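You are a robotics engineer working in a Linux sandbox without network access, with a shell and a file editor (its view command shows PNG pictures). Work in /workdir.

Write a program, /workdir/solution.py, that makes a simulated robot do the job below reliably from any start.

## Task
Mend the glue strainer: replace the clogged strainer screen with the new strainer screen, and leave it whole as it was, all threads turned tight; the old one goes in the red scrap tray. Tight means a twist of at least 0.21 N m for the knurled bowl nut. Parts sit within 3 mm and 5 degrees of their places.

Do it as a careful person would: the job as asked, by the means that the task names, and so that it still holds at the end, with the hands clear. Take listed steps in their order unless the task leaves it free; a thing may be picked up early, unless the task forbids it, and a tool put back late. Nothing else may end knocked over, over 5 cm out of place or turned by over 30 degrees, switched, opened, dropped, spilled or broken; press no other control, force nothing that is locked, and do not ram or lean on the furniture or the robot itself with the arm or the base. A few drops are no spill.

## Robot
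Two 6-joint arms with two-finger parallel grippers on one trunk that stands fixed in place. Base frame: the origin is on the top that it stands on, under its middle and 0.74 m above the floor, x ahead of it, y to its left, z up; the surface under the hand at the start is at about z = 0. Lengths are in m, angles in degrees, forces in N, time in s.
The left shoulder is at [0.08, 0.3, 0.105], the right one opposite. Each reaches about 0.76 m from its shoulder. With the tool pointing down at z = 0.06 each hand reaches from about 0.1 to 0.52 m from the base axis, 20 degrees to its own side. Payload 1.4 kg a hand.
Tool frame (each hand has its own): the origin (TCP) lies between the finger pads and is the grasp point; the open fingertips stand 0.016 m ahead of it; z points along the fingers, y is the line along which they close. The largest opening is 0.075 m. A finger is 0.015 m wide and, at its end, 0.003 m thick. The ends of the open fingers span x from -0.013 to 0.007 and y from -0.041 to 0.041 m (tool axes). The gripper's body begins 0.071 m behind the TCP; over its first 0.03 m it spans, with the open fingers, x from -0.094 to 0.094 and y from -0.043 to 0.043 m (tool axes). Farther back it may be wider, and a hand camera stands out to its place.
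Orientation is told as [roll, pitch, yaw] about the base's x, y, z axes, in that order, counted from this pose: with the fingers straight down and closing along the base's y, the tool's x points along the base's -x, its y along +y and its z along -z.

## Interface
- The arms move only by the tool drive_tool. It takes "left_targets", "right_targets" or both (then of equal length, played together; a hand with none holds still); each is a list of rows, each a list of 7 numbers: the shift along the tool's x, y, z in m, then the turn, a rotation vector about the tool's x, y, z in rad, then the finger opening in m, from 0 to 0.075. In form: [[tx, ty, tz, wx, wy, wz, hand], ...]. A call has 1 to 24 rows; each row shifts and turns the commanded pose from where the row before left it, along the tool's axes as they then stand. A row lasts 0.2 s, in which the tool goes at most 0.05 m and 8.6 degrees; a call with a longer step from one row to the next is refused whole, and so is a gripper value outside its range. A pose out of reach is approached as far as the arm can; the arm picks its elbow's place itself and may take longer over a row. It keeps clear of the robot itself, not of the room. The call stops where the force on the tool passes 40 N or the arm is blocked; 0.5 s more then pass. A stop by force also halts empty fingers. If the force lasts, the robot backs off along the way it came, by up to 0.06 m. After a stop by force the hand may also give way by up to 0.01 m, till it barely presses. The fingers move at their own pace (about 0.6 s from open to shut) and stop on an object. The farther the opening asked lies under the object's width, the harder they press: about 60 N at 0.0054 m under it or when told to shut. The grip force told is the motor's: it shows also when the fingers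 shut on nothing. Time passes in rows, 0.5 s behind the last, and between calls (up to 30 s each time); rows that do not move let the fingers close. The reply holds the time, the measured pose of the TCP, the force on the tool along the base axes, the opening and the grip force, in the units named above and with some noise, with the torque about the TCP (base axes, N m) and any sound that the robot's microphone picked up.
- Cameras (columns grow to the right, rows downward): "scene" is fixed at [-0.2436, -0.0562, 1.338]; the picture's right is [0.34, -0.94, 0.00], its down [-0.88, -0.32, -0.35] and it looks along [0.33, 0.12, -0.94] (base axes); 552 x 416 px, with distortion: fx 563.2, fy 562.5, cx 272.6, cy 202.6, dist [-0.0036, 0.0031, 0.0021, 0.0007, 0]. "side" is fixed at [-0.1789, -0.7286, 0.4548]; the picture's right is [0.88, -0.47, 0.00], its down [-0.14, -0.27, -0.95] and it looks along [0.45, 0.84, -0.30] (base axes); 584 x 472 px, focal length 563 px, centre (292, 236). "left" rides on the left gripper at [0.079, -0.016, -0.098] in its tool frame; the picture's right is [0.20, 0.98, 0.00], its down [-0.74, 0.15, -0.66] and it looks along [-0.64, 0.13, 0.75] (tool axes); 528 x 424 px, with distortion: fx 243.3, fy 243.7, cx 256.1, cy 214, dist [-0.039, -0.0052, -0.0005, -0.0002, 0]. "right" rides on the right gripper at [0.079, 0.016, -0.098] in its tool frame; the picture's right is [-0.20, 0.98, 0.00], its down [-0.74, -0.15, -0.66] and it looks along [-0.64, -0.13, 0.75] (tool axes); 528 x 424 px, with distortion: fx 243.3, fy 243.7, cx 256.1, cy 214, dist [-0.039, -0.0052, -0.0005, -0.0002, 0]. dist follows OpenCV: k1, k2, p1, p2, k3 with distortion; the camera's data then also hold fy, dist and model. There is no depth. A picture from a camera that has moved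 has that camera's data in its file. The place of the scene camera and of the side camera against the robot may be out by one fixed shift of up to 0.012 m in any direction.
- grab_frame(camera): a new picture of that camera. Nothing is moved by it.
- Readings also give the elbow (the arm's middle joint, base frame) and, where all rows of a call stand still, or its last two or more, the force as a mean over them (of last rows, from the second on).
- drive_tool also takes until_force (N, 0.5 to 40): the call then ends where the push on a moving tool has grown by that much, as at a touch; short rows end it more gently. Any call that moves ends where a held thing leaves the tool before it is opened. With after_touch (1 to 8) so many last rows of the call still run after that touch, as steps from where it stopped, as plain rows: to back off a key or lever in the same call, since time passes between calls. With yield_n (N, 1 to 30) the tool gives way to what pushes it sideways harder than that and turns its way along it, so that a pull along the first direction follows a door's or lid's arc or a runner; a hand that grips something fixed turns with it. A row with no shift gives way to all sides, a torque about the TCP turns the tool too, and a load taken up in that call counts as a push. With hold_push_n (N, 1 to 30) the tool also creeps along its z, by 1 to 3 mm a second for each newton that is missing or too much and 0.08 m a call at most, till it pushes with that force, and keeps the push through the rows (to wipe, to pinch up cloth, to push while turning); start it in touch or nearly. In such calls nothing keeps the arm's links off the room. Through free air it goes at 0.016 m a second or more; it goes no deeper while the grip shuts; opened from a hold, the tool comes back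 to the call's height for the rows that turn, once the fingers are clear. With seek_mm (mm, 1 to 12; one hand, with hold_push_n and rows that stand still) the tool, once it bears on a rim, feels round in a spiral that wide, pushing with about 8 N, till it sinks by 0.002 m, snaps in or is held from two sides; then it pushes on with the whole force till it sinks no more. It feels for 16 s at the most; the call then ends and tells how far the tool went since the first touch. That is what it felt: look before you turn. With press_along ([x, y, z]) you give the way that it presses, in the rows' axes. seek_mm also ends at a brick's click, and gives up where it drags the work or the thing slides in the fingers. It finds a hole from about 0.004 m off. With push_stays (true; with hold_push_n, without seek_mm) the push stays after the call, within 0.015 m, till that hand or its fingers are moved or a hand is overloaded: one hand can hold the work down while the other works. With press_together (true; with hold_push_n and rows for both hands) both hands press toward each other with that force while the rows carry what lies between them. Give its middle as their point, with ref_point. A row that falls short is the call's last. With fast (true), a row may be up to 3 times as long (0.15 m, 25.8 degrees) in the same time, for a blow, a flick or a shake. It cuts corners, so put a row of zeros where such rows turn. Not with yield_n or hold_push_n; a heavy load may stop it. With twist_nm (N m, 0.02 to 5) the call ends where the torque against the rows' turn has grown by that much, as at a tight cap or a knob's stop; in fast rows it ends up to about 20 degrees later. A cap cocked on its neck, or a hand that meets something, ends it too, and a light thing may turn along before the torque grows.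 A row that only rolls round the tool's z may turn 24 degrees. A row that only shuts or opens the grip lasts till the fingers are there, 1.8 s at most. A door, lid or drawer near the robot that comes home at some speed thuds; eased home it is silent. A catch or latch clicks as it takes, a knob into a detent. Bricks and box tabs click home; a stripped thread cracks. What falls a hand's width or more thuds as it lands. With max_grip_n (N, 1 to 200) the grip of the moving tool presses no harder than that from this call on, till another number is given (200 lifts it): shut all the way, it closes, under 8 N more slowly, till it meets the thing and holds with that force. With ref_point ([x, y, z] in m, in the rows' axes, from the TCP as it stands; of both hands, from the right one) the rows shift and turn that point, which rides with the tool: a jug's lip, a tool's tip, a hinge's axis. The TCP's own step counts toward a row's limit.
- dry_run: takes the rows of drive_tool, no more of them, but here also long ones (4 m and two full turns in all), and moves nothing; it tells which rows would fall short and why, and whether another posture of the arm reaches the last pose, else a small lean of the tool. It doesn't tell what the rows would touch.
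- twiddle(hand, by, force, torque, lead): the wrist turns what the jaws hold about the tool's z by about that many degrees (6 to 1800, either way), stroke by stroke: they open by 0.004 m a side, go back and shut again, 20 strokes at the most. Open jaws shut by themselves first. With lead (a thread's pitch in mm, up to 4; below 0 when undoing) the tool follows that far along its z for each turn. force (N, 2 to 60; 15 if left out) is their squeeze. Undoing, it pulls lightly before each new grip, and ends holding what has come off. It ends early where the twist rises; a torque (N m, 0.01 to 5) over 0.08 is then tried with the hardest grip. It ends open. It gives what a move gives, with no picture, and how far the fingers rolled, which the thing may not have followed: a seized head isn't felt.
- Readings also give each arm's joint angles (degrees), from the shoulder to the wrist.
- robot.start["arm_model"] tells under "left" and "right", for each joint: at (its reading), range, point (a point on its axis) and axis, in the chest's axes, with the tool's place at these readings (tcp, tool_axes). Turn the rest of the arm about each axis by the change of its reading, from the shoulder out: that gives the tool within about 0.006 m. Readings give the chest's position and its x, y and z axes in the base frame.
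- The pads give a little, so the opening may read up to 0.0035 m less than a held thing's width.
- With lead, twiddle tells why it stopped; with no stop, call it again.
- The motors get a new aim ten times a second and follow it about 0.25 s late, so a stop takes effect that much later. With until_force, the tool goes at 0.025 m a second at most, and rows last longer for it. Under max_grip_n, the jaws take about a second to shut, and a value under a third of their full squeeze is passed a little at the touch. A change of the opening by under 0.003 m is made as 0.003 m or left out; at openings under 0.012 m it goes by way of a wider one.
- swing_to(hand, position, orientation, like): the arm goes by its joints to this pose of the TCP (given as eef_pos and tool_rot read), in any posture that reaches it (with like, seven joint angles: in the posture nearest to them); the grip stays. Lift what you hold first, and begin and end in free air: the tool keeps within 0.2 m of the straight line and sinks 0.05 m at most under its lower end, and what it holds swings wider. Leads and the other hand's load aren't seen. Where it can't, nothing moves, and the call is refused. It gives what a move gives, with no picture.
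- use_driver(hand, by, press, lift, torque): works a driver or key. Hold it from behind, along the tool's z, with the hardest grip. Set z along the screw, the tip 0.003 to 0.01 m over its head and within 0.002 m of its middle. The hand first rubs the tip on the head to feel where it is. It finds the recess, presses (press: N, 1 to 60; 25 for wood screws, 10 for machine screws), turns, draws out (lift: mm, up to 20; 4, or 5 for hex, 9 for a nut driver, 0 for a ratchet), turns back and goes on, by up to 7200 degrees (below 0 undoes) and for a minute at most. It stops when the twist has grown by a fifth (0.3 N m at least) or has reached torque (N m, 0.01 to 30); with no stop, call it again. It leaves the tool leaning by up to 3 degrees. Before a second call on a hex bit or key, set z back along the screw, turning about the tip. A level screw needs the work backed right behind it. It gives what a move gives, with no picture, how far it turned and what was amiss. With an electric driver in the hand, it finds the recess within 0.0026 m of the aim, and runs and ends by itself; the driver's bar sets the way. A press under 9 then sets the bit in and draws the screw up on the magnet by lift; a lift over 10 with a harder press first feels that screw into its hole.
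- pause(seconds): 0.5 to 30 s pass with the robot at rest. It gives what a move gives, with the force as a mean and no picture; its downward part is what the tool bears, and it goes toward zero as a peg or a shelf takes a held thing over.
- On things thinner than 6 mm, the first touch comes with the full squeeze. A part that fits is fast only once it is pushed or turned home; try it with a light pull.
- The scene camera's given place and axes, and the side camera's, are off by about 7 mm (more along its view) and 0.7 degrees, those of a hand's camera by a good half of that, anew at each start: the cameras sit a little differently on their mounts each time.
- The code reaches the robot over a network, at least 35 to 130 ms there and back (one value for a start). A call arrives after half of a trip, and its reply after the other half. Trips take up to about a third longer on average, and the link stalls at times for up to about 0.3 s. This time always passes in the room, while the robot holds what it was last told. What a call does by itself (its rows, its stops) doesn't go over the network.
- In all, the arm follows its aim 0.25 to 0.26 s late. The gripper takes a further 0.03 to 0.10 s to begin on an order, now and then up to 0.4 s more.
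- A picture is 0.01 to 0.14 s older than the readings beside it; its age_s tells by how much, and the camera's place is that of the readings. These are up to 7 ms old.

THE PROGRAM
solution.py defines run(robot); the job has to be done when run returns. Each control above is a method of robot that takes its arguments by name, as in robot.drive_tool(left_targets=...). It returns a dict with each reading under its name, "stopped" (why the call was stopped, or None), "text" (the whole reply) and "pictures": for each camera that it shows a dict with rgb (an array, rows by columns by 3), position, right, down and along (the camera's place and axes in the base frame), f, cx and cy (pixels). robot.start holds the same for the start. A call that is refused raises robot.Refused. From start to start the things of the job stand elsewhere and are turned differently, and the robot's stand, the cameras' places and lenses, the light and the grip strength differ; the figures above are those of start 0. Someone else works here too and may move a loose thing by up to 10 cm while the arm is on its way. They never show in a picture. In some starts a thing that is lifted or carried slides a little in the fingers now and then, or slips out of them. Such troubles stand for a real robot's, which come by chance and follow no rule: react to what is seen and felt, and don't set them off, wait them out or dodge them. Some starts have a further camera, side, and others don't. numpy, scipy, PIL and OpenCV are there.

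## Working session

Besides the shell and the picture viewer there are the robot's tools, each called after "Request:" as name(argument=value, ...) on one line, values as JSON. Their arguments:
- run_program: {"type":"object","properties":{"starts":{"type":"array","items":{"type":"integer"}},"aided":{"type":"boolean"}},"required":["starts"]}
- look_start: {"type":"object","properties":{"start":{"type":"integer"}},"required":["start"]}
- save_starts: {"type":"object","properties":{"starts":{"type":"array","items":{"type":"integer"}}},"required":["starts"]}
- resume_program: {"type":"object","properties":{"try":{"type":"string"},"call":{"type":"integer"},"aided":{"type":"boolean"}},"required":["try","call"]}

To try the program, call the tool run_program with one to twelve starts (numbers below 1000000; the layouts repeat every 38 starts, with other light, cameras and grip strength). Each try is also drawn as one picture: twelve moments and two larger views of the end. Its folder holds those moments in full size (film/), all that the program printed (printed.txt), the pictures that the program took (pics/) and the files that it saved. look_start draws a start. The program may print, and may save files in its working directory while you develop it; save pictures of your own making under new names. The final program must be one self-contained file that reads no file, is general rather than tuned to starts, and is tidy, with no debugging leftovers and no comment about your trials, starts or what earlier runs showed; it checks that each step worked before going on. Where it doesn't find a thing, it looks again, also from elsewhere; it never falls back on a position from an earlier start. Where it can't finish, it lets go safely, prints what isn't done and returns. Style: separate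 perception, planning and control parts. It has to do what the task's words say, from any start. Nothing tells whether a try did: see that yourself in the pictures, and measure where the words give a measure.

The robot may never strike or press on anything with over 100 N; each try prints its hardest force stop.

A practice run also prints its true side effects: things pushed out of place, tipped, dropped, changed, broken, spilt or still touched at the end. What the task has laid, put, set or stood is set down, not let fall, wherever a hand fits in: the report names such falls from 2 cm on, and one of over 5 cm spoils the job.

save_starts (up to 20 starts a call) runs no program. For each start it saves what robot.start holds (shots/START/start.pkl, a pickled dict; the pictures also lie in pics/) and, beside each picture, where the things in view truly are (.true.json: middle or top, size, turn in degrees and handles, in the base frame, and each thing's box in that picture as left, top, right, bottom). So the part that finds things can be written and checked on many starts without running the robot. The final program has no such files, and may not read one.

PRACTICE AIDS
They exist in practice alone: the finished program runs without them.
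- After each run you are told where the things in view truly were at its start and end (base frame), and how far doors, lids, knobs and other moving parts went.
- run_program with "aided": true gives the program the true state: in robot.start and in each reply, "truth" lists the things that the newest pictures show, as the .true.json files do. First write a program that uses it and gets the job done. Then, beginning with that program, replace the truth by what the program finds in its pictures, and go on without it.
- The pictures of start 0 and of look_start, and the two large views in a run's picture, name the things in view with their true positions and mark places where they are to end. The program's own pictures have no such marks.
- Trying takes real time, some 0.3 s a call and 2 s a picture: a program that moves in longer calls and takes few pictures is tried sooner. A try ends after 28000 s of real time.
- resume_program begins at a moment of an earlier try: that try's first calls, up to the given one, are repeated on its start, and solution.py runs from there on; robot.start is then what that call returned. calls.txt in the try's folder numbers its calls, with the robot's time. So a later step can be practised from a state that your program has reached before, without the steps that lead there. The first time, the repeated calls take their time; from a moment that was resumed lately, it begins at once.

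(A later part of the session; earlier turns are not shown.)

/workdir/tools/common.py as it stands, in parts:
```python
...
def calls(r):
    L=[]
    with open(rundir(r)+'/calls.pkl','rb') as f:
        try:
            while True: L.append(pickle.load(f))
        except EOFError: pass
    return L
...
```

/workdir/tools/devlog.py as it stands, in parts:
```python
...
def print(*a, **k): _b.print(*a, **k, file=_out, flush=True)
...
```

View /workdir/runs/017_start0/film.png

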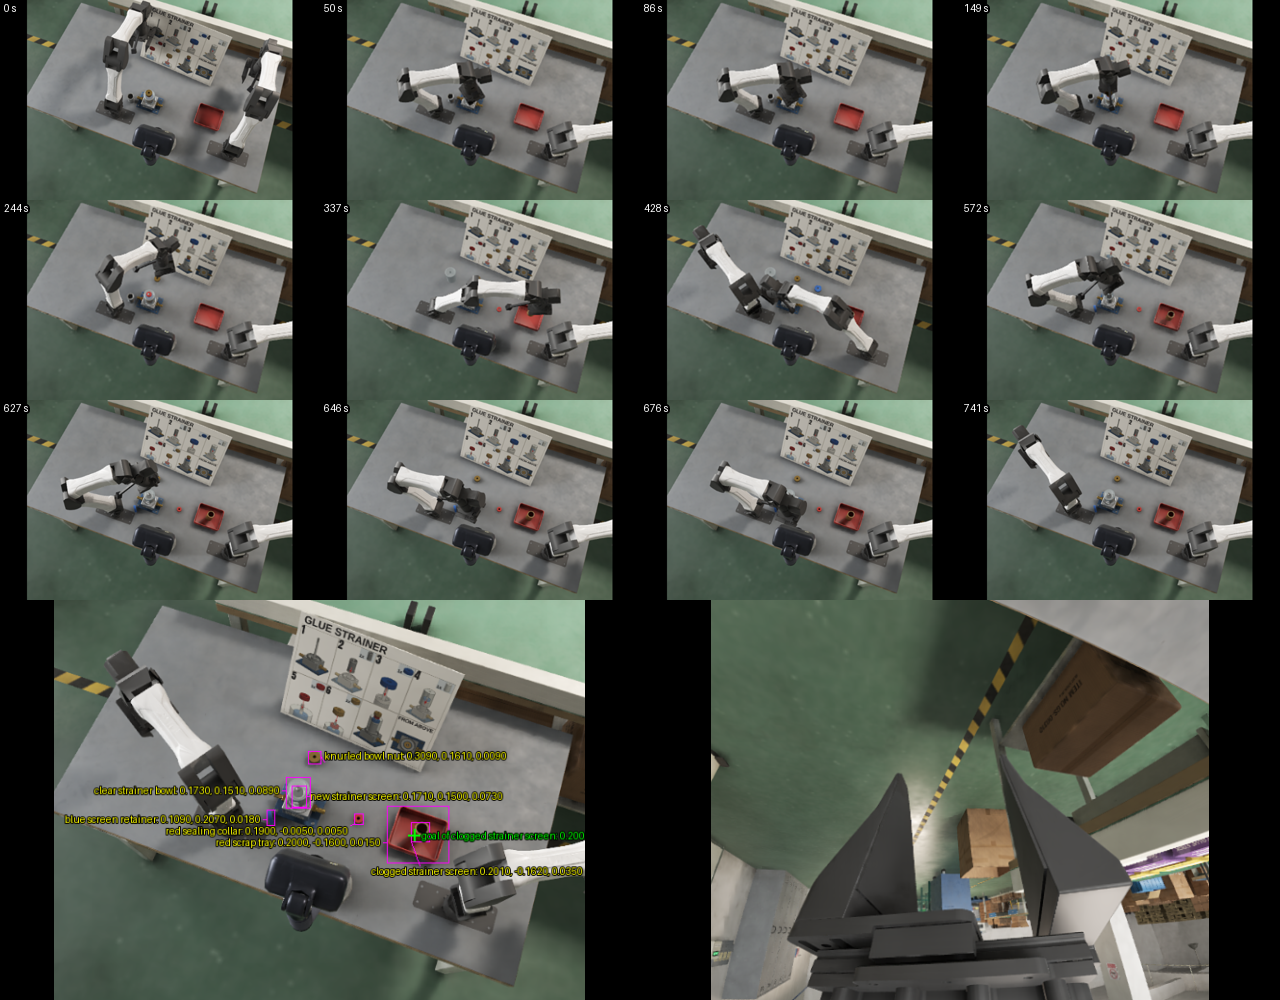

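```bash
cd /workdir && cat /tmp/m1.py; cat tools/common.py | head -40; sed -n '299,316p' runs/017_start0/out.txt | cut -c1-200; sed -n '418,460p' runs/017_start0/out.txt | cut -c1-250; python /tmp/m1.py 017_start0 277 279 284 286 347 360
```

```text
import sys; sys.path.insert(0,'/workdir/tools')
from common import *
L=calls(sys.argv[1]); ims=[]
for n in map(int,sys.argv[2:]):
    e=L[n]; cam=e[1]['camera']; ims.append(lab(e[2]['pictures'][cam]['rgb'],n))
save('m.png',mont(ims,3,528,424))
import pickle, json, os, glob, numpy as np, cv2
def load(s): return pickle.load(open(f'/workdir/shots/{s}/start.pkl','rb'))
def truth(s):
    T={}
    for f in glob.glob(f'/workdir/shots/{s}/pics/*.true.json'):
        for t in json.load(open(f))['things']: T.setdefault(t['name'],t)
    return T
STARTS=sorted(int(x) for x in os.listdir('/workdir/shots') if os.path.exists(f'/workdir/shots/{x}/start.pkl'))
def save(name,rgb): cv2.imwrite('/workdir/view/'+name,np.ascontiguousarray(rgb[:,:,::-1]))
def mont(ims,cols,w=None,h=None):
    if w: ims=[cv2.resize(i,(w,h),interpolation=cv2.INTER_AREA if w<i.shape[1] else cv2.INTER_CUBIC) for i in ims]
    ims=list(ims)
    while len(ims)%cols: ims.append(np.zeros_like(ims[0]))
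    return np.vstack([np.hstack(ims[i:i+cols]) for i in range(0,len(ims),cols)])
def lab(im,s,sc=0.6):
    im=np.ascontiguousarray(im).copy(); cv2.putText(im,str(s),(5,18),0,sc,(255,255,0),2); return im
def rundir(r): return (glob.glob(f"/workdir/runs/{r}")+sorted(glob.glob(f"/workdir/runs/{r}_*")))[0]
def runlog(r): return pickle.load(open(rundir(r)+"/log.pkl","rb"))
def pics(L): return [(e[1],e[2],e[3]['pictures'][e[2]],e[3]) for e in L if e[0]=='pic']
def calls(r):
    L=[]
    with open(rundir(r)+'/calls.pkl','rb') as f:
        try:
            while True: L.append(pickle.load(f))
        except EOFError: pass
    return L
def src(*names):
    g={}
    for n in names: 
        f=(glob.glob(f'/workdir/src/{n}*')+glob.glob(f'/workdir/{n}'))[0]; exec(compile(open(f).read(),f,'exec'),g)
    return g
273 489.5  31 STEP part bowl onto the stud
274 489.5  31 sight leaflet tilt 0 yaw -5 n 1521 at [390.9  92.2   0.1] col 0.91 sight 1.00 match 0.91 merit 1.82
274 489.5  31 sight scrap tray tilt 0 yaw 90 n 1521 at [ 197.4 -158.    -0.1] col 0.88 sight 1.00 match 0.81 merit 1.69
274 489.5  31 sight nut tilt 0 yaw -60 n 415 at [209.5 213.2   0. ] col 0.00 sight 0.26 match 0.35 merit 0.18
274 489.5  31 sight collar tilt 0 yaw -37 n 507 at [189.3  -4.9  -0. ] col 0.98 sight 1.00 match 0.99 merit 1.97
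274 489.5  31 sight bowl tilt 0 yaw 28 n 302 at [386.7 355.8   0. ] col 0.24 sight 0.55 match 0.08 merit 0.30
274 489.5  31 sight clogged screen tilt 0 yaw -73 n 507 at [ 203.7 -161.7    0. ] col 0.71 sight 1.00 match 0.64 merit 1.35
274 489.5  32 grip part bowl side left room 0.0358 play 0.01 tilt 0.0 pitch 25.0 heading 30.0
275 491.4  32 travel left 3 [  7.5 -26.8 125.9  60.8 104.2  33.1] 0.03
277 495.3  32 look tool [262.6 291.6 123. ] lag [ 0.4  0.2 -0.5 -0.3] F [ 0.8 -1.1  1.6] M [0.0, 0.03, -0.03] op 0.075
277 495.3  32 sight nut tilt 0 yaw -60 n 186 at [310.1 163.   -1. ] col 0.78 sight 0.46 match 0.98 merit 1.45
277 495.3  32 sight bowl tilt 0 yaw 28 n 507 at [268.7 297.2  -2. ] col 0.97 sight 1.00 match 0.56 merit 1.53
279 496.7  32 look tool [265.4 294.8 109.8] lag [1.2 0.1 0.8 0. ] F [0.2 0.6 0.7] M [-0.01, 0.02, -0.01] op 0.075
279 496.7  32 sight nut tilt 0 yaw -60 n 291 at [309.8 162.2  -1.3] col 0.77 sight 0.44 match 1.00 merit 1.43
279 496.7  32 sight bowl tilt 0 yaw 28 n 507 at [266.8 294.7  -0. ] col 0.97 sight 1.00 match 0.62 merit 1.58
284 504.5  32 held bowl step [ 2.9 -0.9 -1.1  1.1  2.  -0. ] col 0.44 match 0.40
284 504.5  32 look tool [261.4 292.  152.4] lag [ 0.1 -0.  -3.4  0.2] F [-0.3  0.  -1.7] M [-0.01, -0.02, 0.0] op 0.0539 | load [264.7 294.  127.3] tilt [ 0.6 -0.1] true [264. 291. 102.] y-34 t2
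284 504.5  33 travel left 3 [ 55.6 -27.2 103.   79.7  94.5  10.9] 0.03
375 609.3  41 look tool [164.2 156.5 171.9] lag [ 0.7  1.3 -1.5  0.2] F [-0.5 -0.2  0.4] M [0.03, 0.03, 0.02] op 0.0536 | load [169.4 151.2 119.5] tilt [-1.9  2.2] true [169. 152. 118.] y-114 t5
377 610.6  41 held bowl step [-0.1  0.2  0.  -0.3  0.1  0. ] col 0.77 match 0.68
377 610.6  41 strainer sight 0.33 match 0.75 tip [ 0.8 -0.6  0.4]
377 610.6  41 look tool [167.  153.5 167.1] lag [ 1.6  1.9 -2.1  0.3] F [-0.8  0.  -3.5] M [-0.02, 0.0, 0.04] op 0.0536 | load [170.6 150.  114.5] tilt [-0.2  0. ] true [170. 151. 113.] y-114 t2
379 613.0  41 entry tool [165.9 153.3 161.8] lag [ 2.1  2.1 -1.5  0.4] F [-0.1  1.  -3.7] M [-0.09, -0.01, 0.01] op 0.0536 | load [169.4 150.  109.1] tilt [-0.1 -0.3] true [169. 151. 107.] y-114 t2
380 614.6  41 entered tool [166.9 151.7 151.9] lag [ 2.8  0.5 -0.2  0.5] F [ 0.4 -0.3 -0.6] M [0.04, 0.01, 0.02] op 0.0536 | load [170.5 148.   99.3] tilt [-0.2  0.1] true [170. 149.  98.] y-114 t2
381 616.4  41 seated tool [166.9 151.6 142. ] lag [2.9 0.4 9.9 0.4] F [-1.1  1.9  8.7] M [0.07, 0.13, -0.05] op 0.0536 | load [171.3 146.8  89.5] tilt [-1.1  1.4] true [171. 149.  89.] y-114 t2
381 616.4  41 TROUBLE what the bowl does not go down to its seat
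382 618.7  44 TROUBLE what there is no free way
390 627.3  44 DROP bowl tool [165.8 153.9 207.4] | [173. 151.  89.] y-105 t6 | [173. 151.  89.] y-105 t6 | [173. 151.  89.] y-105 t6
393 630.2  44 sight leaflet tilt 0 yaw -5 n 1521 at [390.8  92.2   0.1] col 0.94 sight 1.00 match 0.90 merit 1.84
393 630.2  44 sight scrap tray tilt 0 yaw 90 n 1521 at [ 197. -158.   -0.] col 0.89 sight 1.00 match 0.88 merit 1.76
393 630.2  44 sight nut tilt 0 yaw -60 n 1041 at [195.3 236.1  -0. ] col -0.01 sight 0.54 match 0.04 merit 0.02
393 630.2  44 sight collar tilt 0 yaw -37 n 507 at [189.3  -5.    0. ] col 0.98 sight 1.00 match 0.97 merit 1.95
393 630.2  44 sight clogged screen tilt 0 yaw -73 n 507 at [ 203.8 -162.     0. ] col 0.72 sight 1.00 match 0.67 merit 1.39
394 630.2  45 sight bowl tilt 0 yaw 0 n 25966 at [ -9.  126.8   0. ] col 0.80 sight 1.00 match 0.37 merit 1.18
394 630.2  49 sight bowl tilt 90 yaw 2 n 134472 at [-24.8 121.8  -0. ] col 0.81 sight 1.00 match 0.62 merit 1.42
394 630.2  50 sight bowl tilt 180 yaw 0 n 25966 at [ -8.7 126.6   0. ] col 0.82 sight 1.00 match 0.41 merit 1.23
394 630.2  54 sight bowl tilt -90 yaw -1 n 134472 at [-17.9 124.2   0. ] col 0.91 sight 1.00 match 0.51 merit 1.42
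394 630.2  54 sight bowl tilt 0 yaw 2 n 507 at [-39.9 122.9  -0. ] col 0.76 sight 1.00 match 0.39 merit 1.15
394 630.2  54 sight bowl tilt 90 yaw -3 n 1521 at [-24.7 123.3  -0. ] col 0.72 sight 1.00 match 0.63 merit 1.35
394 630.2  54 sight bowl tilt 180 yaw 2 n 507 at [-39.2 122.    0. ] col 0.76 sight 1.00 match 0.43 merit 1.19
394 630.2  54 sight bowl tilt -90 yaw -4 n 1521 at [-24.2 123.5  -0. ] col 0.73 sight 1.00 match 0.45 merit 1.18
394 630.2  55 viewpoints n 233
394 630.2  55 travel left 2 [ 86.3 -27.2 112.4  73.9  85.2 -10.8] 0.03
396 643.2  55 look tool [ 68.1 117.7 181.9] lag [1.1 0.5 2.  0.2] F [ 0.5 -0.4  0.7] M [0.05, 0.04, -0.04] op 0.0503
396 643.2  55 sight bowl tilt 0 yaw -3 n 507 at [-31.9 110.1   4.2] col 0.08 sight 0.90 match 0.03 merit 0.11
396 643.2  55 sight bowl tilt 90 yaw -11 n 1521 at [-34.8 111.    5.2] col 0.04 sight 0.92 match 0.06 merit 0.09
396 643.2  55 sight bowl tilt 180 yaw -3 n 507 at [-36.1 128.1   3.4] col 0.12 sight 0.76 match 0.02 merit 0.14
396 643.2  55 sight bowl tilt -90 yaw -9 n 1521 at [-35.6 109.7   4.4] col 0.08 sight 0.94 match 0.06 merit 0.13
396 643.2  55 sight bowl tilt 0 yaw -3 n 1959 at [-95.8  97.4   0.8] col 0.50 sight 1.00 match 0.08 merit 0.58
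396 643.2  56 sight bowl tilt 90 yaw 90 n 10716 at [-85.7 124.6  -0.8] col 0.47 sight 0.51 match 0.19 merit 0.61
396 643.2  56 sight bowl tilt 180 yaw -3 n 1959 at [-95.8  97.1   0.6] col 0.50 sight 1.00 match 0.09 merit 0.59
396 643.2  57 sight bowl tilt -90 yaw 90 n 10716 at [-84.6 113.8   0.8] col 0.53 sight 0.42 match 0.26 merit 0.70
396 643.2  57 TROUBLE what the bowl is not where it seemed to be
397 643.2  57 sight leaflet tilt 0 yaw -5 n 1521 at [391.3  92.3   0.1] col 0.96 sight 1.00 match 0.97 merit 1.94
397 643.2  57 sight scrap tray tilt 0 yaw 90 n 1521 at [ 197.3 -158.1   -0. ] col 0.89 sight 1.00 match 0.81 merit 1.70
397 643.2  57 sight nut tilt 0 yaw -60 n 336 at [308.9 161.9   0. ] col 0.95 sight 0.49 match 0.96 merit 1.62
397 643.2  57 sight collar tilt 0 yaw -37 n 507 at [189.3  -5.   -0. ] col 0.98 sight 1.00 match 0.99 merit 1.97
397 643.2  57 sight clogged screen tilt 0 yaw -73 n 507 at [ 203.5 -161.6    0. ] col 0.72 sight 1.00 match 0.71 merit 1.43
398 643.2  58 sight bowl tilt 0 yaw -0 n 28165 at [ 342.8 -504.3   -0. ] col 0.58 sight 0.37 match 0.43 merit 0.84
398 643.2  62 sight bowl tilt 90 yaw -1 n 146856 at [-17.8 123.8   0. ] col 0.90 sight 0.95 match 0.43 merit 1.32
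398 643.2  63 sight bowl tilt 180 yaw 0 n 28165 at [-40.3 127.5   0. ] col 0.56 sight 1.00 match 0.37 merit 0.92
```

View /workdir/view/m.png

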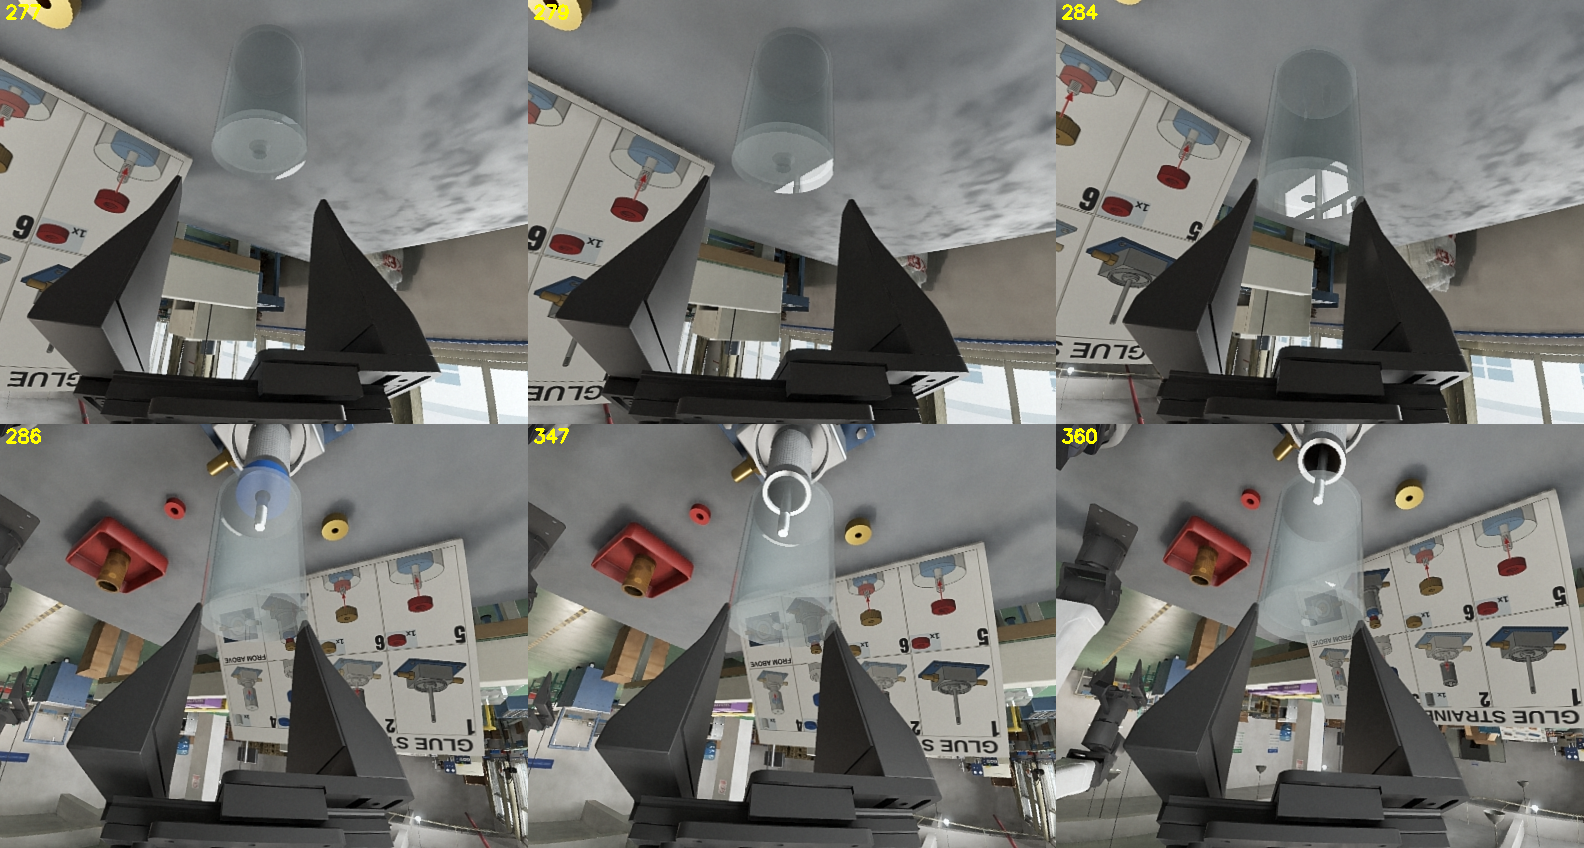

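```bash
cd /workdir && cat > /tmp/r1.py <<'E'
import sys; sys.path.insert(0,'/workdir/tools')
from common import *
L=calls(sys.argv[1]); a,b=int(sys.argv[2]),int(sys.argv[3]); side=sys.argv[4]; names=sys.argv[5:]
for n in range(a,b+1):
    k,kw,r=L[n]
    if isinstance(r,str): print(n,k,r); continue
    T=[(t['name'][:8],(np.array(t['centre'])*1e3).round().tolist(),round(t['tilt'])) for t in r.get('truth',[]) if any(x in t['name'] for x in names)]
    if k=='grab_frame': print(n,kw['camera'],T)
    else: print(n,r['t'],len(kw.get(side+'_targets',[])),{a:b for a,b in kw.items() if 'targets' not in a},r[side+'_eef_pos'],r[side+'_opening'],r[side+'_gripper_force'],r[side+'_force'],r['stopped'],r.get('sound',''),T)
E
python /tmp/r1.py 017_start0 277 296 left bowl retainer | cut -c1-260; python /tmp/r1.py 017_start0 297 348 left retainer | grep -v "\[\]$" | cut -c1-200;  python /tmp/r1.py 017_start0 343 348 left retainer; python - <<'E'
import sys; sys.path.insert(0,'/workdir/tools')
from common import *
L=calls('017_start0')
for n in (283,344,345,346): print(n,L[n][2].get('text','')[:600])
E
```

```text
277 left [('blue scr', [169.0, 150.0, 110.0], 0), ('clear st', [268.0, 294.0, 41.0], 0), ('knurled ', [309.0, 161.0, 9.0], 0)]
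278 496.7 3 {} [0.2679, 0.2949, 0.1121] 0.075 0.0 [0.2, 0.6, 0.7] None  [('blue scr', [169.0, 150.0, 110.0], 0), ('clear st', [268.0, 294.0, 41.0], 0), ('knurled ', [309.0, 161.0, 9.0], 0)]
279 left [('blue scr', [169.0, 150.0, 110.0], 0), ('clear st', [268.0, 294.0, 41.0], 0), ('knurled ', [309.0, 161.0, 9.0], 0)]
280 499.1 8 {} [0.2654, 0.2927, 0.0736] 0.075 0.1 [-0.2, 0.3, -0.1] None  [('blue scr', [169.0, 150.0, 110.0], 0), ('clear st', [268.0, 294.0, 41.0], 0), ('knurled ', [309.0, 161.0, 9.0], 0)]
281 500.1 2 {} [0.2654, 0.293, 0.0696] 0.075 0.0 [-0.1, -0.3, 0.8] None  [('blue scr', [169.0, 150.0, 110.0], 0), ('clear st', [268.0, 294.0, 41.0], 0), ('knurled ', [309.0, 161.0, 9.0], 0)]
282 502.1 1 {'max_grip_n': 25} [0.2659, 0.2924, 0.0685] 0.0554 21.8 [1.0, 0.1, 0.6] None  [('blue scr', [169.0, 150.0, 110.0], 0), ('clear st', [268.0, 294.0, 41.0], 0), ('knurled ', [309.0, 161.0, 9.0], 0)]
283 504.5 9 {} [0.2641, 0.2919, 0.1548] 0.0539 22.1 [-0.3, 0.0, -1.7] None  [('blue scr', [169.0, 150.0, 110.0], 0), ('clear st', [264.0, 291.0, 102.0], 2), ('knurled ', [309.0, 161.0, 9.0], 0)]
284 left [('blue scr', [169.0, 150.0, 110.0], 0), ('clear st', [264.0, 291.0, 102.0], 2), ('knurled ', [309.0, 161.0, 9.0], 0)]
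285 508.6 15 {} [0.1708, 0.1503, 0.2249] 0.0539 22.8 [0.3, 0.7, -1.0] None  [('blue scr', [169.0, 150.0, 110.0], 0), ('clear st', [169.0, 151.0, 171.0], 3), ('knurled ', [309.0, 161.0, 9.0], 0)]
286 left [('blue scr', [169.0, 150.0, 110.0], 0), ('clear st', [169.0, 151.0, 171.0], 3), ('knurled ', [309.0, 161.0, 9.0], 0)]
287 510.0 2 {} [0.169, 0.1511, 0.2229] 0.0539 21.9 [-0.4, 0.7, -0.8] None  [('blue scr', [169.0, 150.0, 110.0], 0), ('clear st', [166.0, 153.0, 169.0], 4), ('knurled ', [309.0, 161.0, 9.0], 0)]
288 511.0 2 {} [0.1681, 0.1502, 0.2244] 0.0539 23.2 [0.4, -0.1, -1.0] None  [('blue scr', [169.0, 150.0, 110.0], 0), ('clear st', [166.0, 152.0, 170.0], 3), ('knurled ', [309.0, 161.0, 9.0], 0)]
289 513.8 11 {} [0.1685, 0.148, 0.1498] 0.0539 22.6 [0.7, -0.4, 0.8] None  [('blue scr', [169.0, 150.0, 110.0], 0), ('clear st', [167.0, 150.0, 96.0], 3), ('knurled ', [309.0, 161.0, 9.0], 0)]
290 left [('blue scr', [169.0, 150.0, 110.0], 0), ('clear st', [167.0, 150.0, 96.0], 3), ('knurled ', [309.0, 161.0, 9.0], 0)]
291 515.4 3 {} [0.1692, 0.1486, 0.1438] 0.0539 22.7 [-0.3, -1.3, 0.2] None  [('blue scr', [169.0, 150.0, 110.0], 0), ('clear st', [168.0, 150.0, 90.0], 3), ('knurled ', [309.0, 161.0, 9.0], 0)]
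292 left [('blue scr', [169.0, 150.0, 110.0], 0), ('clear st', [168.0, 150.0, 90.0], 3), ('knurled ', [309.0, 161.0, 9.0], 0)]
293 516.8 2 {} [0.1698, 0.1488, 0.1433] 0.0539 22.8 [-0.3, -0.2, 1.3] None  [('blue scr', [169.0, 150.0, 110.0], 0), ('clear st', [168.0, 150.0, 89.0], 3), ('knurled ', [309.0, 161.0, 9.0], 0)]
294 517.8 2 {} [0.1697, 0.1482, 0.1428] 0.0539 22.7 [-0.2, 0.3, 8.7] None  [('blue scr', [169.0, 150.0, 110.0], 0), ('clear st', [168.0, 150.0, 89.0], 3), ('knurled ', [309.0, 161.0, 9.0], 0)]
295 519.7 7 {} [0.1697, 0.1481, 0.1405] 0.0539 22.0 [-3.2, 3.6, 18.7] None  [('blue scr', [169.0, 150.0, 110.0], 0), ('clear st', [168.0, 149.0, 89.0], 4), ('knurled ', [309.0, 161.0, 9.0], 0)]
296 520.9 3 {} [0.1694, 0.1472, 0.1429] 0.0539 22.7 [-1.3, 0.5, 1.4] None  [('blue scr', [169.0, 150.0, 110.0], 0), ('clear st', [168.0, 149.0, 89.0], 4), ('knurled ', [309.0, 161.0, 9.0], 0)]
297 521.9 2 {} [0.1694, 0.1472, 0.1429] 0.0539 22.8 [0.8, 1.6, 0.9] None  [('blue scr', [169.0, 150.0, 110.0], 0)]
298 left [('blue scr', [169.0, 150.0, 110.0], 0)]
299 523.3 2 {} [0.1695, 0.1476, 0.1429] 0.0539 23.1 [0.6, -1.8, 3.9] None  [('blue scr', [169.0, 150.0, 110.0], 0)]
300 left [('blue scr', [169.0, 150.0, 110.0], 0)]
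301 524.7 2 {} [0.1685, 0.1477, 0.1431] 0.0539 22.8 [1.1, -0.2, 3.3] None  [('blue scr', [169.0, 150.0, 110.0], 0)]
302 525.9 3 {} [0.1684, 0.1486, 0.1427] 0.0539 22.6 [0.3, -0.3, 7.7] None  [('blue scr', [169.0, 150.0, 110.0], 0)]
303 527.8 7 {} [0.1688, 0.1481, 0.1399] 0.0539 22.7 [-1.2, 3.6, 18.3] None  [('blue scr', [169.0, 150.0, 110.0], 0)]
304 529.0 3 {} [0.1692, 0.1477, 0.1423] 0.0539 22.6 [0.0, 0.8, 2.7] None  [('blue scr', [169.0, 150.0, 110.0], 0)]
305 530.0 2 {} [0.1692, 0.1477, 0.1423] 0.0539 23.0 [-0.5, 1.6, 2.5] None  [('blue scr', [169.0, 150.0, 110.0], 0)]
306 left [('blue scr', [169.0, 150.0, 110.0], 0)]
307 531.4 2 {} [0.1695, 0.1479, 0.1423] 0.0539 22.5 [0.6, 0.8, 1.6] None  [('blue scr', [169.0, 150.0, 110.0], 0)]
308 left [('blue scr', [169.0, 150.0, 110.0], 0)]
309 532.8 2 {} [0.1696, 0.1477, 0.1418] 0.0539 22.7 [-0.8, 2.4, 3.5] None  [('blue scr', [169.0, 150.0, 110.0], 0)]
310 533.8 2 {} [0.1701, 0.1481, 0.1421] 0.0539 22.6 [-0.5, -0.2, 9.2] None  [('blue scr', [169.0, 150.0, 110.0], 0)]
311 535.8 7 {} [0.17, 0.1483, 0.1393] 0.0539 22.8 [-3.4, 3.4, 21.3] None  [('blue scr', [169.0, 150.0, 110.0], 0)]
312 536.9 3 {} [0.1699, 0.1479, 0.141] 0.0539 21.9 [-1.2, 0.7, 3.3] None  [('blue scr', [169.0, 150.0, 110.0], 0)]
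313 537.9 2 {} [0.1699, 0.1479, 0.141] 0.0539 22.5 [-0.1, -0.3, 3.5] None  [('blue scr', [169.0, 150.0, 110.0], 0)]
314 left [('blue scr', [169.0, 150.0, 110.0], 0)]
315 539.3 2 {} [0.1702, 0.1493, 0.1417] 0.0539 22.2 [-2.1, -2.1, 4.5] None  [('blue scr', [169.0, 150.0, 110.0], 0)]
316 left [('blue scr', [169.0, 150.0, 110.0], 0)]
317 540.7 2 {} [0.1701, 0.1497, 0.1417] 0.0539 22.3 [-0.3, -1.6, 5.9] None  [('blue scr', [169.0, 150.0, 110.0], 0)]
318 541.7 2 {} [0.1703, 0.1498, 0.1415] 0.0539 22.7 [-2.5, -2.1, 9.4] None  [('blue scr', [169.0, 150.0, 110.0], 0)]
319 543.7 7 {} [0.1705, 0.1488, 0.1384] 0.0537 22.0 [-5.1, 1.4, 21.6] None  [('blue scr', [169.0, 150.0, 110.0], 0)]
320 544.9 3 {} [0.1701, 0.1486, 0.1405] 0.0537 22.4 [-0.3, -0.8, 3.5] None  [('blue scr', [169.0, 150.0, 110.0], 0)]
321 545.9 2 {} [0.1701, 0.1486, 0.1405] 0.0537 22.2 [-0.6, 0.0, 2.5] None  [('blue scr', [169.0, 150.0, 110.0], 0)]
322 left [('blue scr', [169.0, 150.0, 110.0], 0)]
323 547.2 2 {} [0.1693, 0.1485, 0.141] 0.0537 21.8 [0.9, -1.0, 2.4] None  [('blue scr', [169.0, 150.0, 110.0], 0)]
324 left [('blue scr', [169.0, 150.0, 110.0], 0)]
325 548.6 2 {} [0.169, 0.149, 0.1412] 0.0537 22.2 [1.6, -2.7, 4.3] None  [('blue scr', [170.0, 150.0, 110.0], 0)]
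326 549.6 2 {} [0.169, 0.149, 0.141] 0.0537 21.5 [0.9, -2.6, 8.5] None  [('blue scr', [170.0, 150.0, 110.0], 0)]
327 551.6 7 {} [0.1692, 0.1483, 0.1381] 0.0537 22.4 [-3.0, 1.1, 16.9] None  [('blue scr', [170.0, 150.0, 110.0], 0)]
328 552.8 3 {} [0.1688, 0.1497, 0.1403] 0.0537 22.3 [-0.1, -1.0, 1.1] None  [('blue scr', [170.0, 149.0, 110.0], 0)]
329 553.8 2 {} [0.1696, 0.1497, 0.1405] 0.0537 21.7 [0.9, -2.2, 0.3] None  [('blue scr', [170.0, 149.0, 110.0], 0)]
330 left [('blue scr', [170.0, 149.0, 110.0], 0)]
331 555.2 2 {} [0.1683, 0.15, 0.1408] 0.0537 22.0 [3.5, -4.4, -1.0] None  [('blue scr', [170.0, 149.0, 110.0], 0)]
332 left [('blue scr', [170.0, 149.0, 110.0], 0)]
333 556.6 2 {} [0.1671, 0.1501, 0.1411] 0.0537 21.5 [4.2, -3.0, -2.7] None  [('blue scr', [170.0, 149.0, 110.0], 0)]
334 557.5 2 {} [0.1669, 0.1502, 0.1408] 0.0537 21.7 [3.9, -4.9, 1.3] None  [('blue scr', [170.0, 149.0, 110.0], 0)]
335 559.5 7 {} [0.1678, 0.1495, 0.1377] 0.0537 21.5 [1.7, -2.6, 13.0] None  [('blue scr', [170.0, 149.0, 110.0], 0)]
336 560.7 3 {} [0.168, 0.1505, 0.14] 0.0537 21.9 [2.0, -4.0, -2.3] None  [('blue scr', [170.0, 149.0, 110.0], 0)]
337 561.8 2 {} [0.168, 0.1505, 0.1401] 0.0537 21.6 [1.9, -4.3, -2.3] None  [('blue scr', [170.0, 149.0, 110.0], 0)]
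338 left [('blue scr', [170.0, 149.0, 110.0], 0)]
339 563.2 2 {} [0.1685, 0.1508, 0.1405] 0.0537 21.6 [0.8, -2.4, -5.1] None  [('blue scr', [170.0, 149.0, 110.0], 0)]
340 left [('blue scr', [170.0, 149.0, 110.0], 0)]
341 564.6 2 {} [0.1685, 0.1507, 0.1404] 0.0537 21.8 [2.0, -4.4, 0.2] None  [('blue scr', [170.0, 149.0, 110.0], 0)]
342 565.5 2 {} [0.1685, 0.1494, 0.1403] 0.0537 21.4 [1.4, -3.2, 3.5] None  [('blue scr', [170.0, 149.0, 110.0], 0)]
343 567.5 7 {} [0.17, 0.1489, 0.1378] 0.0537 21.9 [-3.1, -2.2, 13.9] None  [('blue scr', [170.0, 149.0, 110.0], 0)]
344 568.7 3 {} [0.1687, 0.1509, 0.1412] 0.0537 21.5 [1.4, -3.2, -2.8] None  [('blue scr', [170.0, 149.0, 110.0], 0)]
345 570.9 8 {} [0.1625, 0.1632, 0.2137] 0.0537 21.7 [-0.2, -1.5, -1.4] None  [('blue scr', [111.0, 208.0, 19.0], 87)]
346 572.3 4 {} [0.1697, 0.1536, 0.2236] 0.0537 21.7 [-0.2, 0.3, -1.0] None  [('blue scr', [109.0, 207.0, 18.0], 90)]
347 left [('blue scr', [109.0, 207.0, 18.0], 90)]
348 574.3 5 {} [0.1631, 0.1533, 0.2432] 0.0537 21.3 [0.6, 0.4, -0.7] None  [('blue scr', [109.0, 207.0, 18.0], 90)]
343 567.5 7 {} [0.17, 0.1489, 0.1378] 0.0537 21.9 [-3.1, -2.2, 13.9] None  [('blue scr', [170.0, 149.0, 110.0], 0)]
344 568.7 3 {} [0.1687, 0.1509, 0.1412] 0.0537 21.5 [1.4, -3.2, -2.8] None  [('blue scr', [170.0, 149.0, 110.0], 0)]
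345 570.9 8 {} [0.1625, 0.1632, 0.2137] 0.0537 21.7 [-0.2, -1.5, -1.4] None  [('blue scr', [111.0, 208.0, 19.0], 87)]
346 572.3 4 {} [0.1697, 0.1536, 0.2236] 0.0537 21.7 [-0.2, 0.3, -1.0] None  [('blue scr', [109.0, 207.0, 18.0], 90)]
347 left [('blue scr', [109.0, 207.0, 18.0], 90)]
348 574.3 5 {} [0.1631, 0.1533, 0.2432] 0.0537 21.3 [0.6, 0.4, -0.7] None  [('blue scr', [109.0, 207.0, 18.0], 90)]
283 t: 504.5
left_eef_pos: [0.2641, 0.2919, 0.1548]
left_tool_rot: [1.0, -25.4, 27.1]
left_force: [-0.3, 0.0, -1.7]
left_torque: [-0.01, -0.02, 0.0]
left_opening: 0.0539
left_gripper_force: 22.1
left_joint angles: [8.0, -25.7, 0.0, 118.0, 67.0, 105.1, 32.5]
left_elbow: [-0.0331, 0.3131, 0.343]
right_eef_pos: [0.1826, -0.5062, 0.181]
right_tool_rot: [-1.7, -19.1, -58.2]
right_force: [0.4, -0.5, 0.9]
right_torque: [0.01, -0.05, 0.0]
right_opening: 0.0548
right_gripper_force: 0.0
right_joint angles: [-58.0, -13.5, 0.0, 103.3, 71.1, 91.8, 0.2]
right_elbow: [0.0378, -0.2648, 0.362]
left joints allow a 
344 t: 568.7
left_eef_pos: [0.1687, 0.1509, 0.1412]
left_tool_rot: [0.3, -26.2, -44.9]
left_force: [1.4, -3.2, -2.8]
left_torque: [-0.05, -0.08, 0.03]
left_opening: 0.0537
left_gripper_force: 21.5
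left_joint angles: [56.2, -34.0, 0.0, 125.7, 62.6, 95.2, 10.1]
left_elbow: [-0.011, 0.406, 0.3242]
right_eef_pos: [0.1821, -0.506, 0.181]
right_tool_rot: [-1.8, -19.0, -58.3]
right_force: [0.5, 0.4, 0.5]
right_torque: [0.03, 0.04, 0.01]
right_opening: 0.0548
right_gripper_force: 0.1
right_joint angles: [-58.1, -13.6, 0.0, 103.4, 71.2, 91.8, 0.2]
right_elbow: [0.038, -0.2641, 0.3621]
left joints allow a t
345 t: 570.9
left_eef_pos: [0.1625, 0.1632, 0.2137]
left_tool_rot: [1.1, -22.5, -45.2]
left_force: [-0.2, -1.5, -1.4]
left_torque: [-0.14, -0.12, 0.03]
left_opening: 0.0537
left_gripper_force: 21.7
left_joint angles: [55.7, -28.0, 0.0, 104.7, 81.3, 95.1, 9.8]
left_elbow: [0.0011, 0.3859, 0.338]
right_eef_pos: [0.1821, -0.506, 0.181]
right_tool_rot: [-1.8, -19.0, -58.3]
right_force: [0.0, -0.8, 0.9]
right_torque: [0.0, 0.0, 0.02]
right_opening: 0.0548
right_gripper_force: 0.0
right_joint angles: [-58.1, -13.6, 0.0, 103.4, 71.2, 91.8, 0.2]
right_elbow: [0.038, -0.2641, 0.3621]
left joints allow a tu
346 t: 572.3
left_eef_pos: [0.1697, 0.1536, 0.2236]
left_tool_rot: [0.4, -25.5, -44.4]
left_force: [-0.2, 0.3, -1.0]
left_torque: [0.0, 0.01, 0.01]
left_opening: 0.0537
left_gripper_force: 21.7
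left_joint angles: [55.4, -27.4, 0.0, 102.7, 79.7, 95.0, 9.9]
left_elbow: [0.0019, 0.383, 0.3389]
right_eef_pos: [0.1821, -0.506, 0.181]
right_tool_rot: [-1.8, -19.0, -58.3]
right_force: [0.5, -1.4, -0.2]
right_torque: [0.0, 0.01, 0.0]
right_opening: 0.0548
right_gripper_force: 0.1
right_joint angles: [-58.1, -13.6, 0.0, 103.4, 71.2, 91.8, 0.2]
right_elbow: [0.038, -0.2641, 0.3621]
left joints allow a turn 
```

```bash
cd /workdir && grep -n "TROUBLE" runs/017_start9/out.txt; awk '$1>=138 && $1<=152' runs/017_start9/out.txt | cut -c1-230;  awk '$1>=183 && $1<=194' runs/017_start9/out.txt | grep -v "leaflet\|tray\|collar\|nut\|retainer\|clogged" | cut -c1-230; awk '$1>=238 && $1<=256' runs/017_start9/out.txt | grep -v "leaflet\|tray\|collar\|nut\|retainer\|clogged" | cut -c1-230
```

```text
122:143 291.1  16 TROUBLE what the place is not free
199:189 365.0  24 TROUBLE what the new screen has been moved
277:242 442.6  32 TROUBLE what the bowl has been moved
293:247 447.3  34 TROUBLE what the bowl has been moved
141 287.6  15 held bowl step [ 0.3  0.5 -0.6 -0.1 -0.8  0. ] col 0.44 match 0.73
141 287.6  15 look tool [142.  108.  219.7] lag [ 2.2  1.2 -3.4  0.5] F [ 0.6 -0.1 -2.2] M [-0.02, -0.05, -0.01] op 0.0554 | load [144.3 106.9 193.4] tilt [-0.7  0.1] true [172. 152. 192.] y-90 t0
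141 287.6  16 travel left 3 [65.8  2.9 95.2 57.7 86.8 -0.9] 0.03
143 291.1  16 held bowl step [ 0.1 -0.  -0.   0.1  0.  -0. ] col 0.62 match 0.81
143 291.1  16 look tool [163.6 -58.7 154.9] lag [ 5.   4.1 -2.7  0.8] F [ 0.4  0.5 -0.9] M [0.0, 0.0, 0.01] op 0.0554 | load [165.  -60.1 128.6] tilt [-0.4 -0.9] true [182. -17. 132.] y-121 t1
143 291.1  16 sight scrap tray tilt 0 yaw 113 n 1212 at [147.6 -74.7  -0.7] col 0.27 sight 0.38 match 0.78 merit 0.75
143 291.1  16 sight scrap tray tilt 0 yaw -156 n 6048 at [149.  -93.6  -5.2] col 0.59 sight 0.42 match 1.00 merit 1.24
143 291.1  16 sight nut tilt 0 yaw -79 n 507 at [275.8 -18.4  -1.3] col 0.70 sight 1.00 match 0.99 merit 1.69
143 291.1  16 TROUBLE what the place is not free
144 292.7  16 travel left 3 [-24.6 -23.5 117.5  67.9 103.8  32.7] 0.03
146 298.2  17 held bowl step [ 0.5 -0.   0.  -0.1 -0.3  0. ] col 0.39 match 0.80
146 298.2  17 look tool [204.6 353.5 157. ] lag [ 0.3  0.5 -0.3  0.1] F [-1.4  0.3 -2.7] M [-0.05, -0.03, -0.06] op 0.0551 | load [205.  355.  130.5] tilt [ 0.  -0.5] true [245. 390. 125.] y1 t2
146 298.2  17 sight collar tilt 0 yaw 48 n 91 at [187.4 436.1  -3. ] col 0.14 sight 0.37 match 1.00 merit 0.74
146 298.2  17 sight collar tilt 0 yaw 48 n 1567 at [187.3 433.5   0.1] col 0.14 sight 0.37 match 1.00 merit 0.74
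148 302.7  17 down tool [209.2 356.8  72.8] lag [ 4.9  3.8 10.9  0.3] F [-1.6 -0.6 10.1] M [-0.15, -0.06, -0.04] op 0.0551 | load [210.3 358.4  46.2] tilt [-1.3 -0.8] true [249. 392.  41.] y1 t1
151 306.2  17 look tool [210.1 357.3 125.8] lag [ 0.7  1.5 -0.6  0.3] F [ 0.   0.6 -1. ] M [0.03, -0.03, -0.01] op 0.0749
151 306.2  17 sight collar tilt 0 yaw 48 n 276 at [187.4 433.3   0.3] col 0.17 sight 0.57 match 1.00 merit 0.93
151 306.2  17 sight collar tilt 0 yaw 48 n 1979 at [187.3 430.3   3.3] col 0.17 sight 0.56 match 1.00 merit 0.92
151 306.2  17 sight bowl tilt 0 yaw 60 n 507 at [212.5 358.4   5.9] col 0.67 sight 1.00 match 0.78 merit 1.45
151 306.2  17 STEP part retainer aside
152 306.2  17 sight leaflet tilt 0 yaw -2 n 1521 at [268.  269.6   0. ] col 0.58 sight 1.00 match 0.54 merit 1.11
152 306.2  17 sight scrap tray tilt 0 yaw -161 n 1521 at [152.1 -84.5  -0. ] col 0.42 sight 1.00 match 0.12 merit 0.54
152 306.2  17 sight scrap tray tilt 0 yaw -73 n 13122 at [157.2 -66.1   0. ] col 0.67 sight 1.00 match 0.50 merit 1.17
152 306.2  18 sight new screen tilt 0 yaw -2 n 507 at [ 68.5 122.7  -0. ] col 0.70 sight 0.78 match 0.85 merit 1.45
152 306.2  18 sight nut tilt 0 yaw -79 n 4 at [156.9 -92.9  -0. ] col 0.00 sight 0.42 match 0.24 merit 0.16
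152 306.2  18 sight collar tilt 0 yaw 48 n 444 at [200.3 433.5   0.1] col 0.00 sight 0.79 match 0.21 merit 0.19
152 306.2  18 sight collar tilt 0 yaw 48 n 808 at [216.7 432.    0.1] col 0.00 sight 0.30 match 0.50 merit 0.27
152 306.2  18 sight bowl tilt 0 yaw 60 n 1448 at [125.8 273.5  -0. ] col 0.52 sight 0.68 match 0.14 merit 0.64
152 306.2  18 grip part retainer side left room 0.0234 play 0.01 tilt 0.0 pitch 10.0 heading 20.0
185 358.8  21 look tool [151.9 -95.6 101.5] lag [ 5.   1.  -5.8  0.5] F [-0.3 -0.1  0.5] M [0.0, -0.02, 0.03] op 0.0551
185 358.8  22 STEP part new screen onto the stud
186 358.8  22 sight new screen tilt 0 yaw -2 n 507 at [ 68.9 122.5  -0. ] col 0.70 sight 0.79 match 0.87 merit 1.47
186 358.8  23 sight bowl tilt 0 yaw 60 n 741 at [205.  325.5  -0. ] col 0.41 sight 0.75 match 0.27 merit 0.64
186 358.8  23 grip part new screen side left room 0.013 play 0.01 tilt 0.0 pitch 20.0 heading 60.0
187 361.6  23 travel left 4 [ 76.3 -38.5 133.6  71.5 103.3  47.8] 0.03
189 365.0  23 look tool [ 67.2 124.9 104.4] lag [ 2.   0.5 -0.6 -0. ] F [-0.8 -1.2  1.7] M [0.05, 0.08, -0.01] op 0.0551
189 365.0  24 sight new screen tilt 0 yaw -27 n 507 at [ 66.9 119.5  -2.5] col 0.13 sight 1.00 match 0.39 merit 0.52
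189 365.0  24 sight new screen tilt 0 yaw -27 n 1191 at [50.  74.8  0.5] col 0.70 sight 1.00 match 0.88 merit 1.58
189 365.0  24 TROUBLE what the new screen has been moved
191 366.3  24 sight new screen tilt 0 yaw -27 n 69 at [57.8 65.2 -0. ] col 0.00 sight 0.27 match 0.59 merit 0.31
191 366.3  24 sight new screen tilt 0 yaw -27 n 926 at [-58.5 -40.8   0. ] col 0.19 sight 1.00 match 0.26 merit 0.45
191 366.3  24 sight bowl tilt 0 yaw 60 n 255 at [287.8 246.2  -0. ] col 0.24 sight 0.30 match 0.27 merit 0.38
191 366.3  25 grip part new screen side left room 0.0247 play 0.01 tilt 0.0 pitch 30.0 heading -40.0
192 368.7  25 travel left 4 [ 65.9 -31.3 132.3  66.1  61.  -62.9] 0.03
194 373.5  25 look tool [ 58.4  77.8 104.1] lag [ 4.6 -1.4 -0.3  0.6] F [-0.2  0.3  0.1] M [-0.03, -0.05, -0.02] op 0.0551
194 373.5  26 sight new screen tilt 0 yaw -127 n 507 at [45.8 76.9  0.7] col 0.70 sight 1.00 match 0.86 merit 1.56
238 436.3  30 STEP part bowl onto the stud
239 436.3  31 sight bowl tilt 0 yaw 60 n 429 at [236.2 378.7   0.1] col 0.63 sight 0.43 match 0.86 merit 1.19
239 436.3  31 grip part bowl side left room 0.0313 play 0.01 tilt 0.0 pitch 25.0 heading -10.0
240 438.6  32 travel left 4 [-33.5 -18.7 122.4  54.1  82.6 -18.2] 0.03
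242 442.6  32 look tool [232.3 378.8 123.3] lag [0.7 1.2 1.7 0.4] F [2.7 1.4 2.3] M [0.01, 0.13, 0.07] op 0.0746
242 442.6  32 sight bowl tilt 0 yaw 14 n 507 at [224.6 378.3  -5. ] col 0.35 sight 0.85 match 0.25 merit 0.58
242 442.6  32 sight bowl tilt 0 yaw 14 n 1666 at [201.5 358.6   1.7] col 0.78 sight 0.52 match 0.79 merit 1.35
242 442.6  32 TROUBLE what the bowl has been moved
244 444.0  32 sight bowl tilt 0 yaw 14 n 507 at [218.6 360.    0. ] col 0.49 sight 0.81 match 0.28 merit 0.74
244 444.0  33 sight bowl tilt 0 yaw 14 n 1600 at [232.7 383.3  -0.1] col 0.65 sight 0.63 match 0.72 merit 1.23
244 444.0  33 grip part bowl side left room 0.0396 play 0.01 tilt 0.0 pitch 30.0 heading -20.0
245 446.0  33 travel left 3 [-38.5 -21.9 125.5  52.1  75.  -29.7] 0.03
247 447.3  33 look tool [228.5 384.9 124.1] lag [1.4 2.  3.4 0.5] F [ 0.5 -1.2  1.6] M [-0.01, 0.03, 0.05] op 0.0746
247 447.3  33 sight bowl tilt 0 yaw 6 n 507 at [224.2 371.5  -4.8] col 0.39 sight 0.75 match 0.15 merit 0.51
247 447.3  34 sight bowl tilt 0 yaw 6 n 1695 at [200.5 358.1   2.2] col 0.71 sight 0.51 match 0.72 merit 1.23
247 447.3  34 TROUBLE what the bowl has been moved
249 448.8  34 sight bowl tilt 0 yaw 6 n 507 at [208.7 342.7  -0.1] col 0.42 sight 0.85 match 0.31 merit 0.71
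249 448.8  34 sight bowl tilt 0 yaw 6 n 1776 at [121.2 268.7  -0. ] col 0.49 sight 0.71 match 0.19 merit 0.65
249 448.8  35 grip part bowl side left room 0.0441 play 0.01 tilt 0.0 pitch 25.0 heading 40.0
250 450.8  35 travel left 3 [-25.2 -26.3 125.9  61.5 105.3  34.3] 0.03
252 453.7  35 look tool [201.  356.4 125.2] lag [2.9 2.3 1.5 0.1] F [0.6 0.5 0.9] M [0.0, -0.01, -0.01] op 0.0746
252 453.7  35 sight bowl tilt 0 yaw 62 n 507 at [201.1 359.3   2. ] col 0.69 sight 1.00 match 0.84 merit 1.52
254 455.3  35 look tool [196.5 355.4 112.5] lag [0.4 2.7 1.5 0.4] F [-1.1 -1.8 -0.6] M [-0.05, 0.01, 0.03] op 0.0746
254 455.3  35 sight bowl tilt 0 yaw 62 n 507 at [200.4 361.1   1.2] col 0.75 sight 1.00 match 0.80 merit 1.56
```

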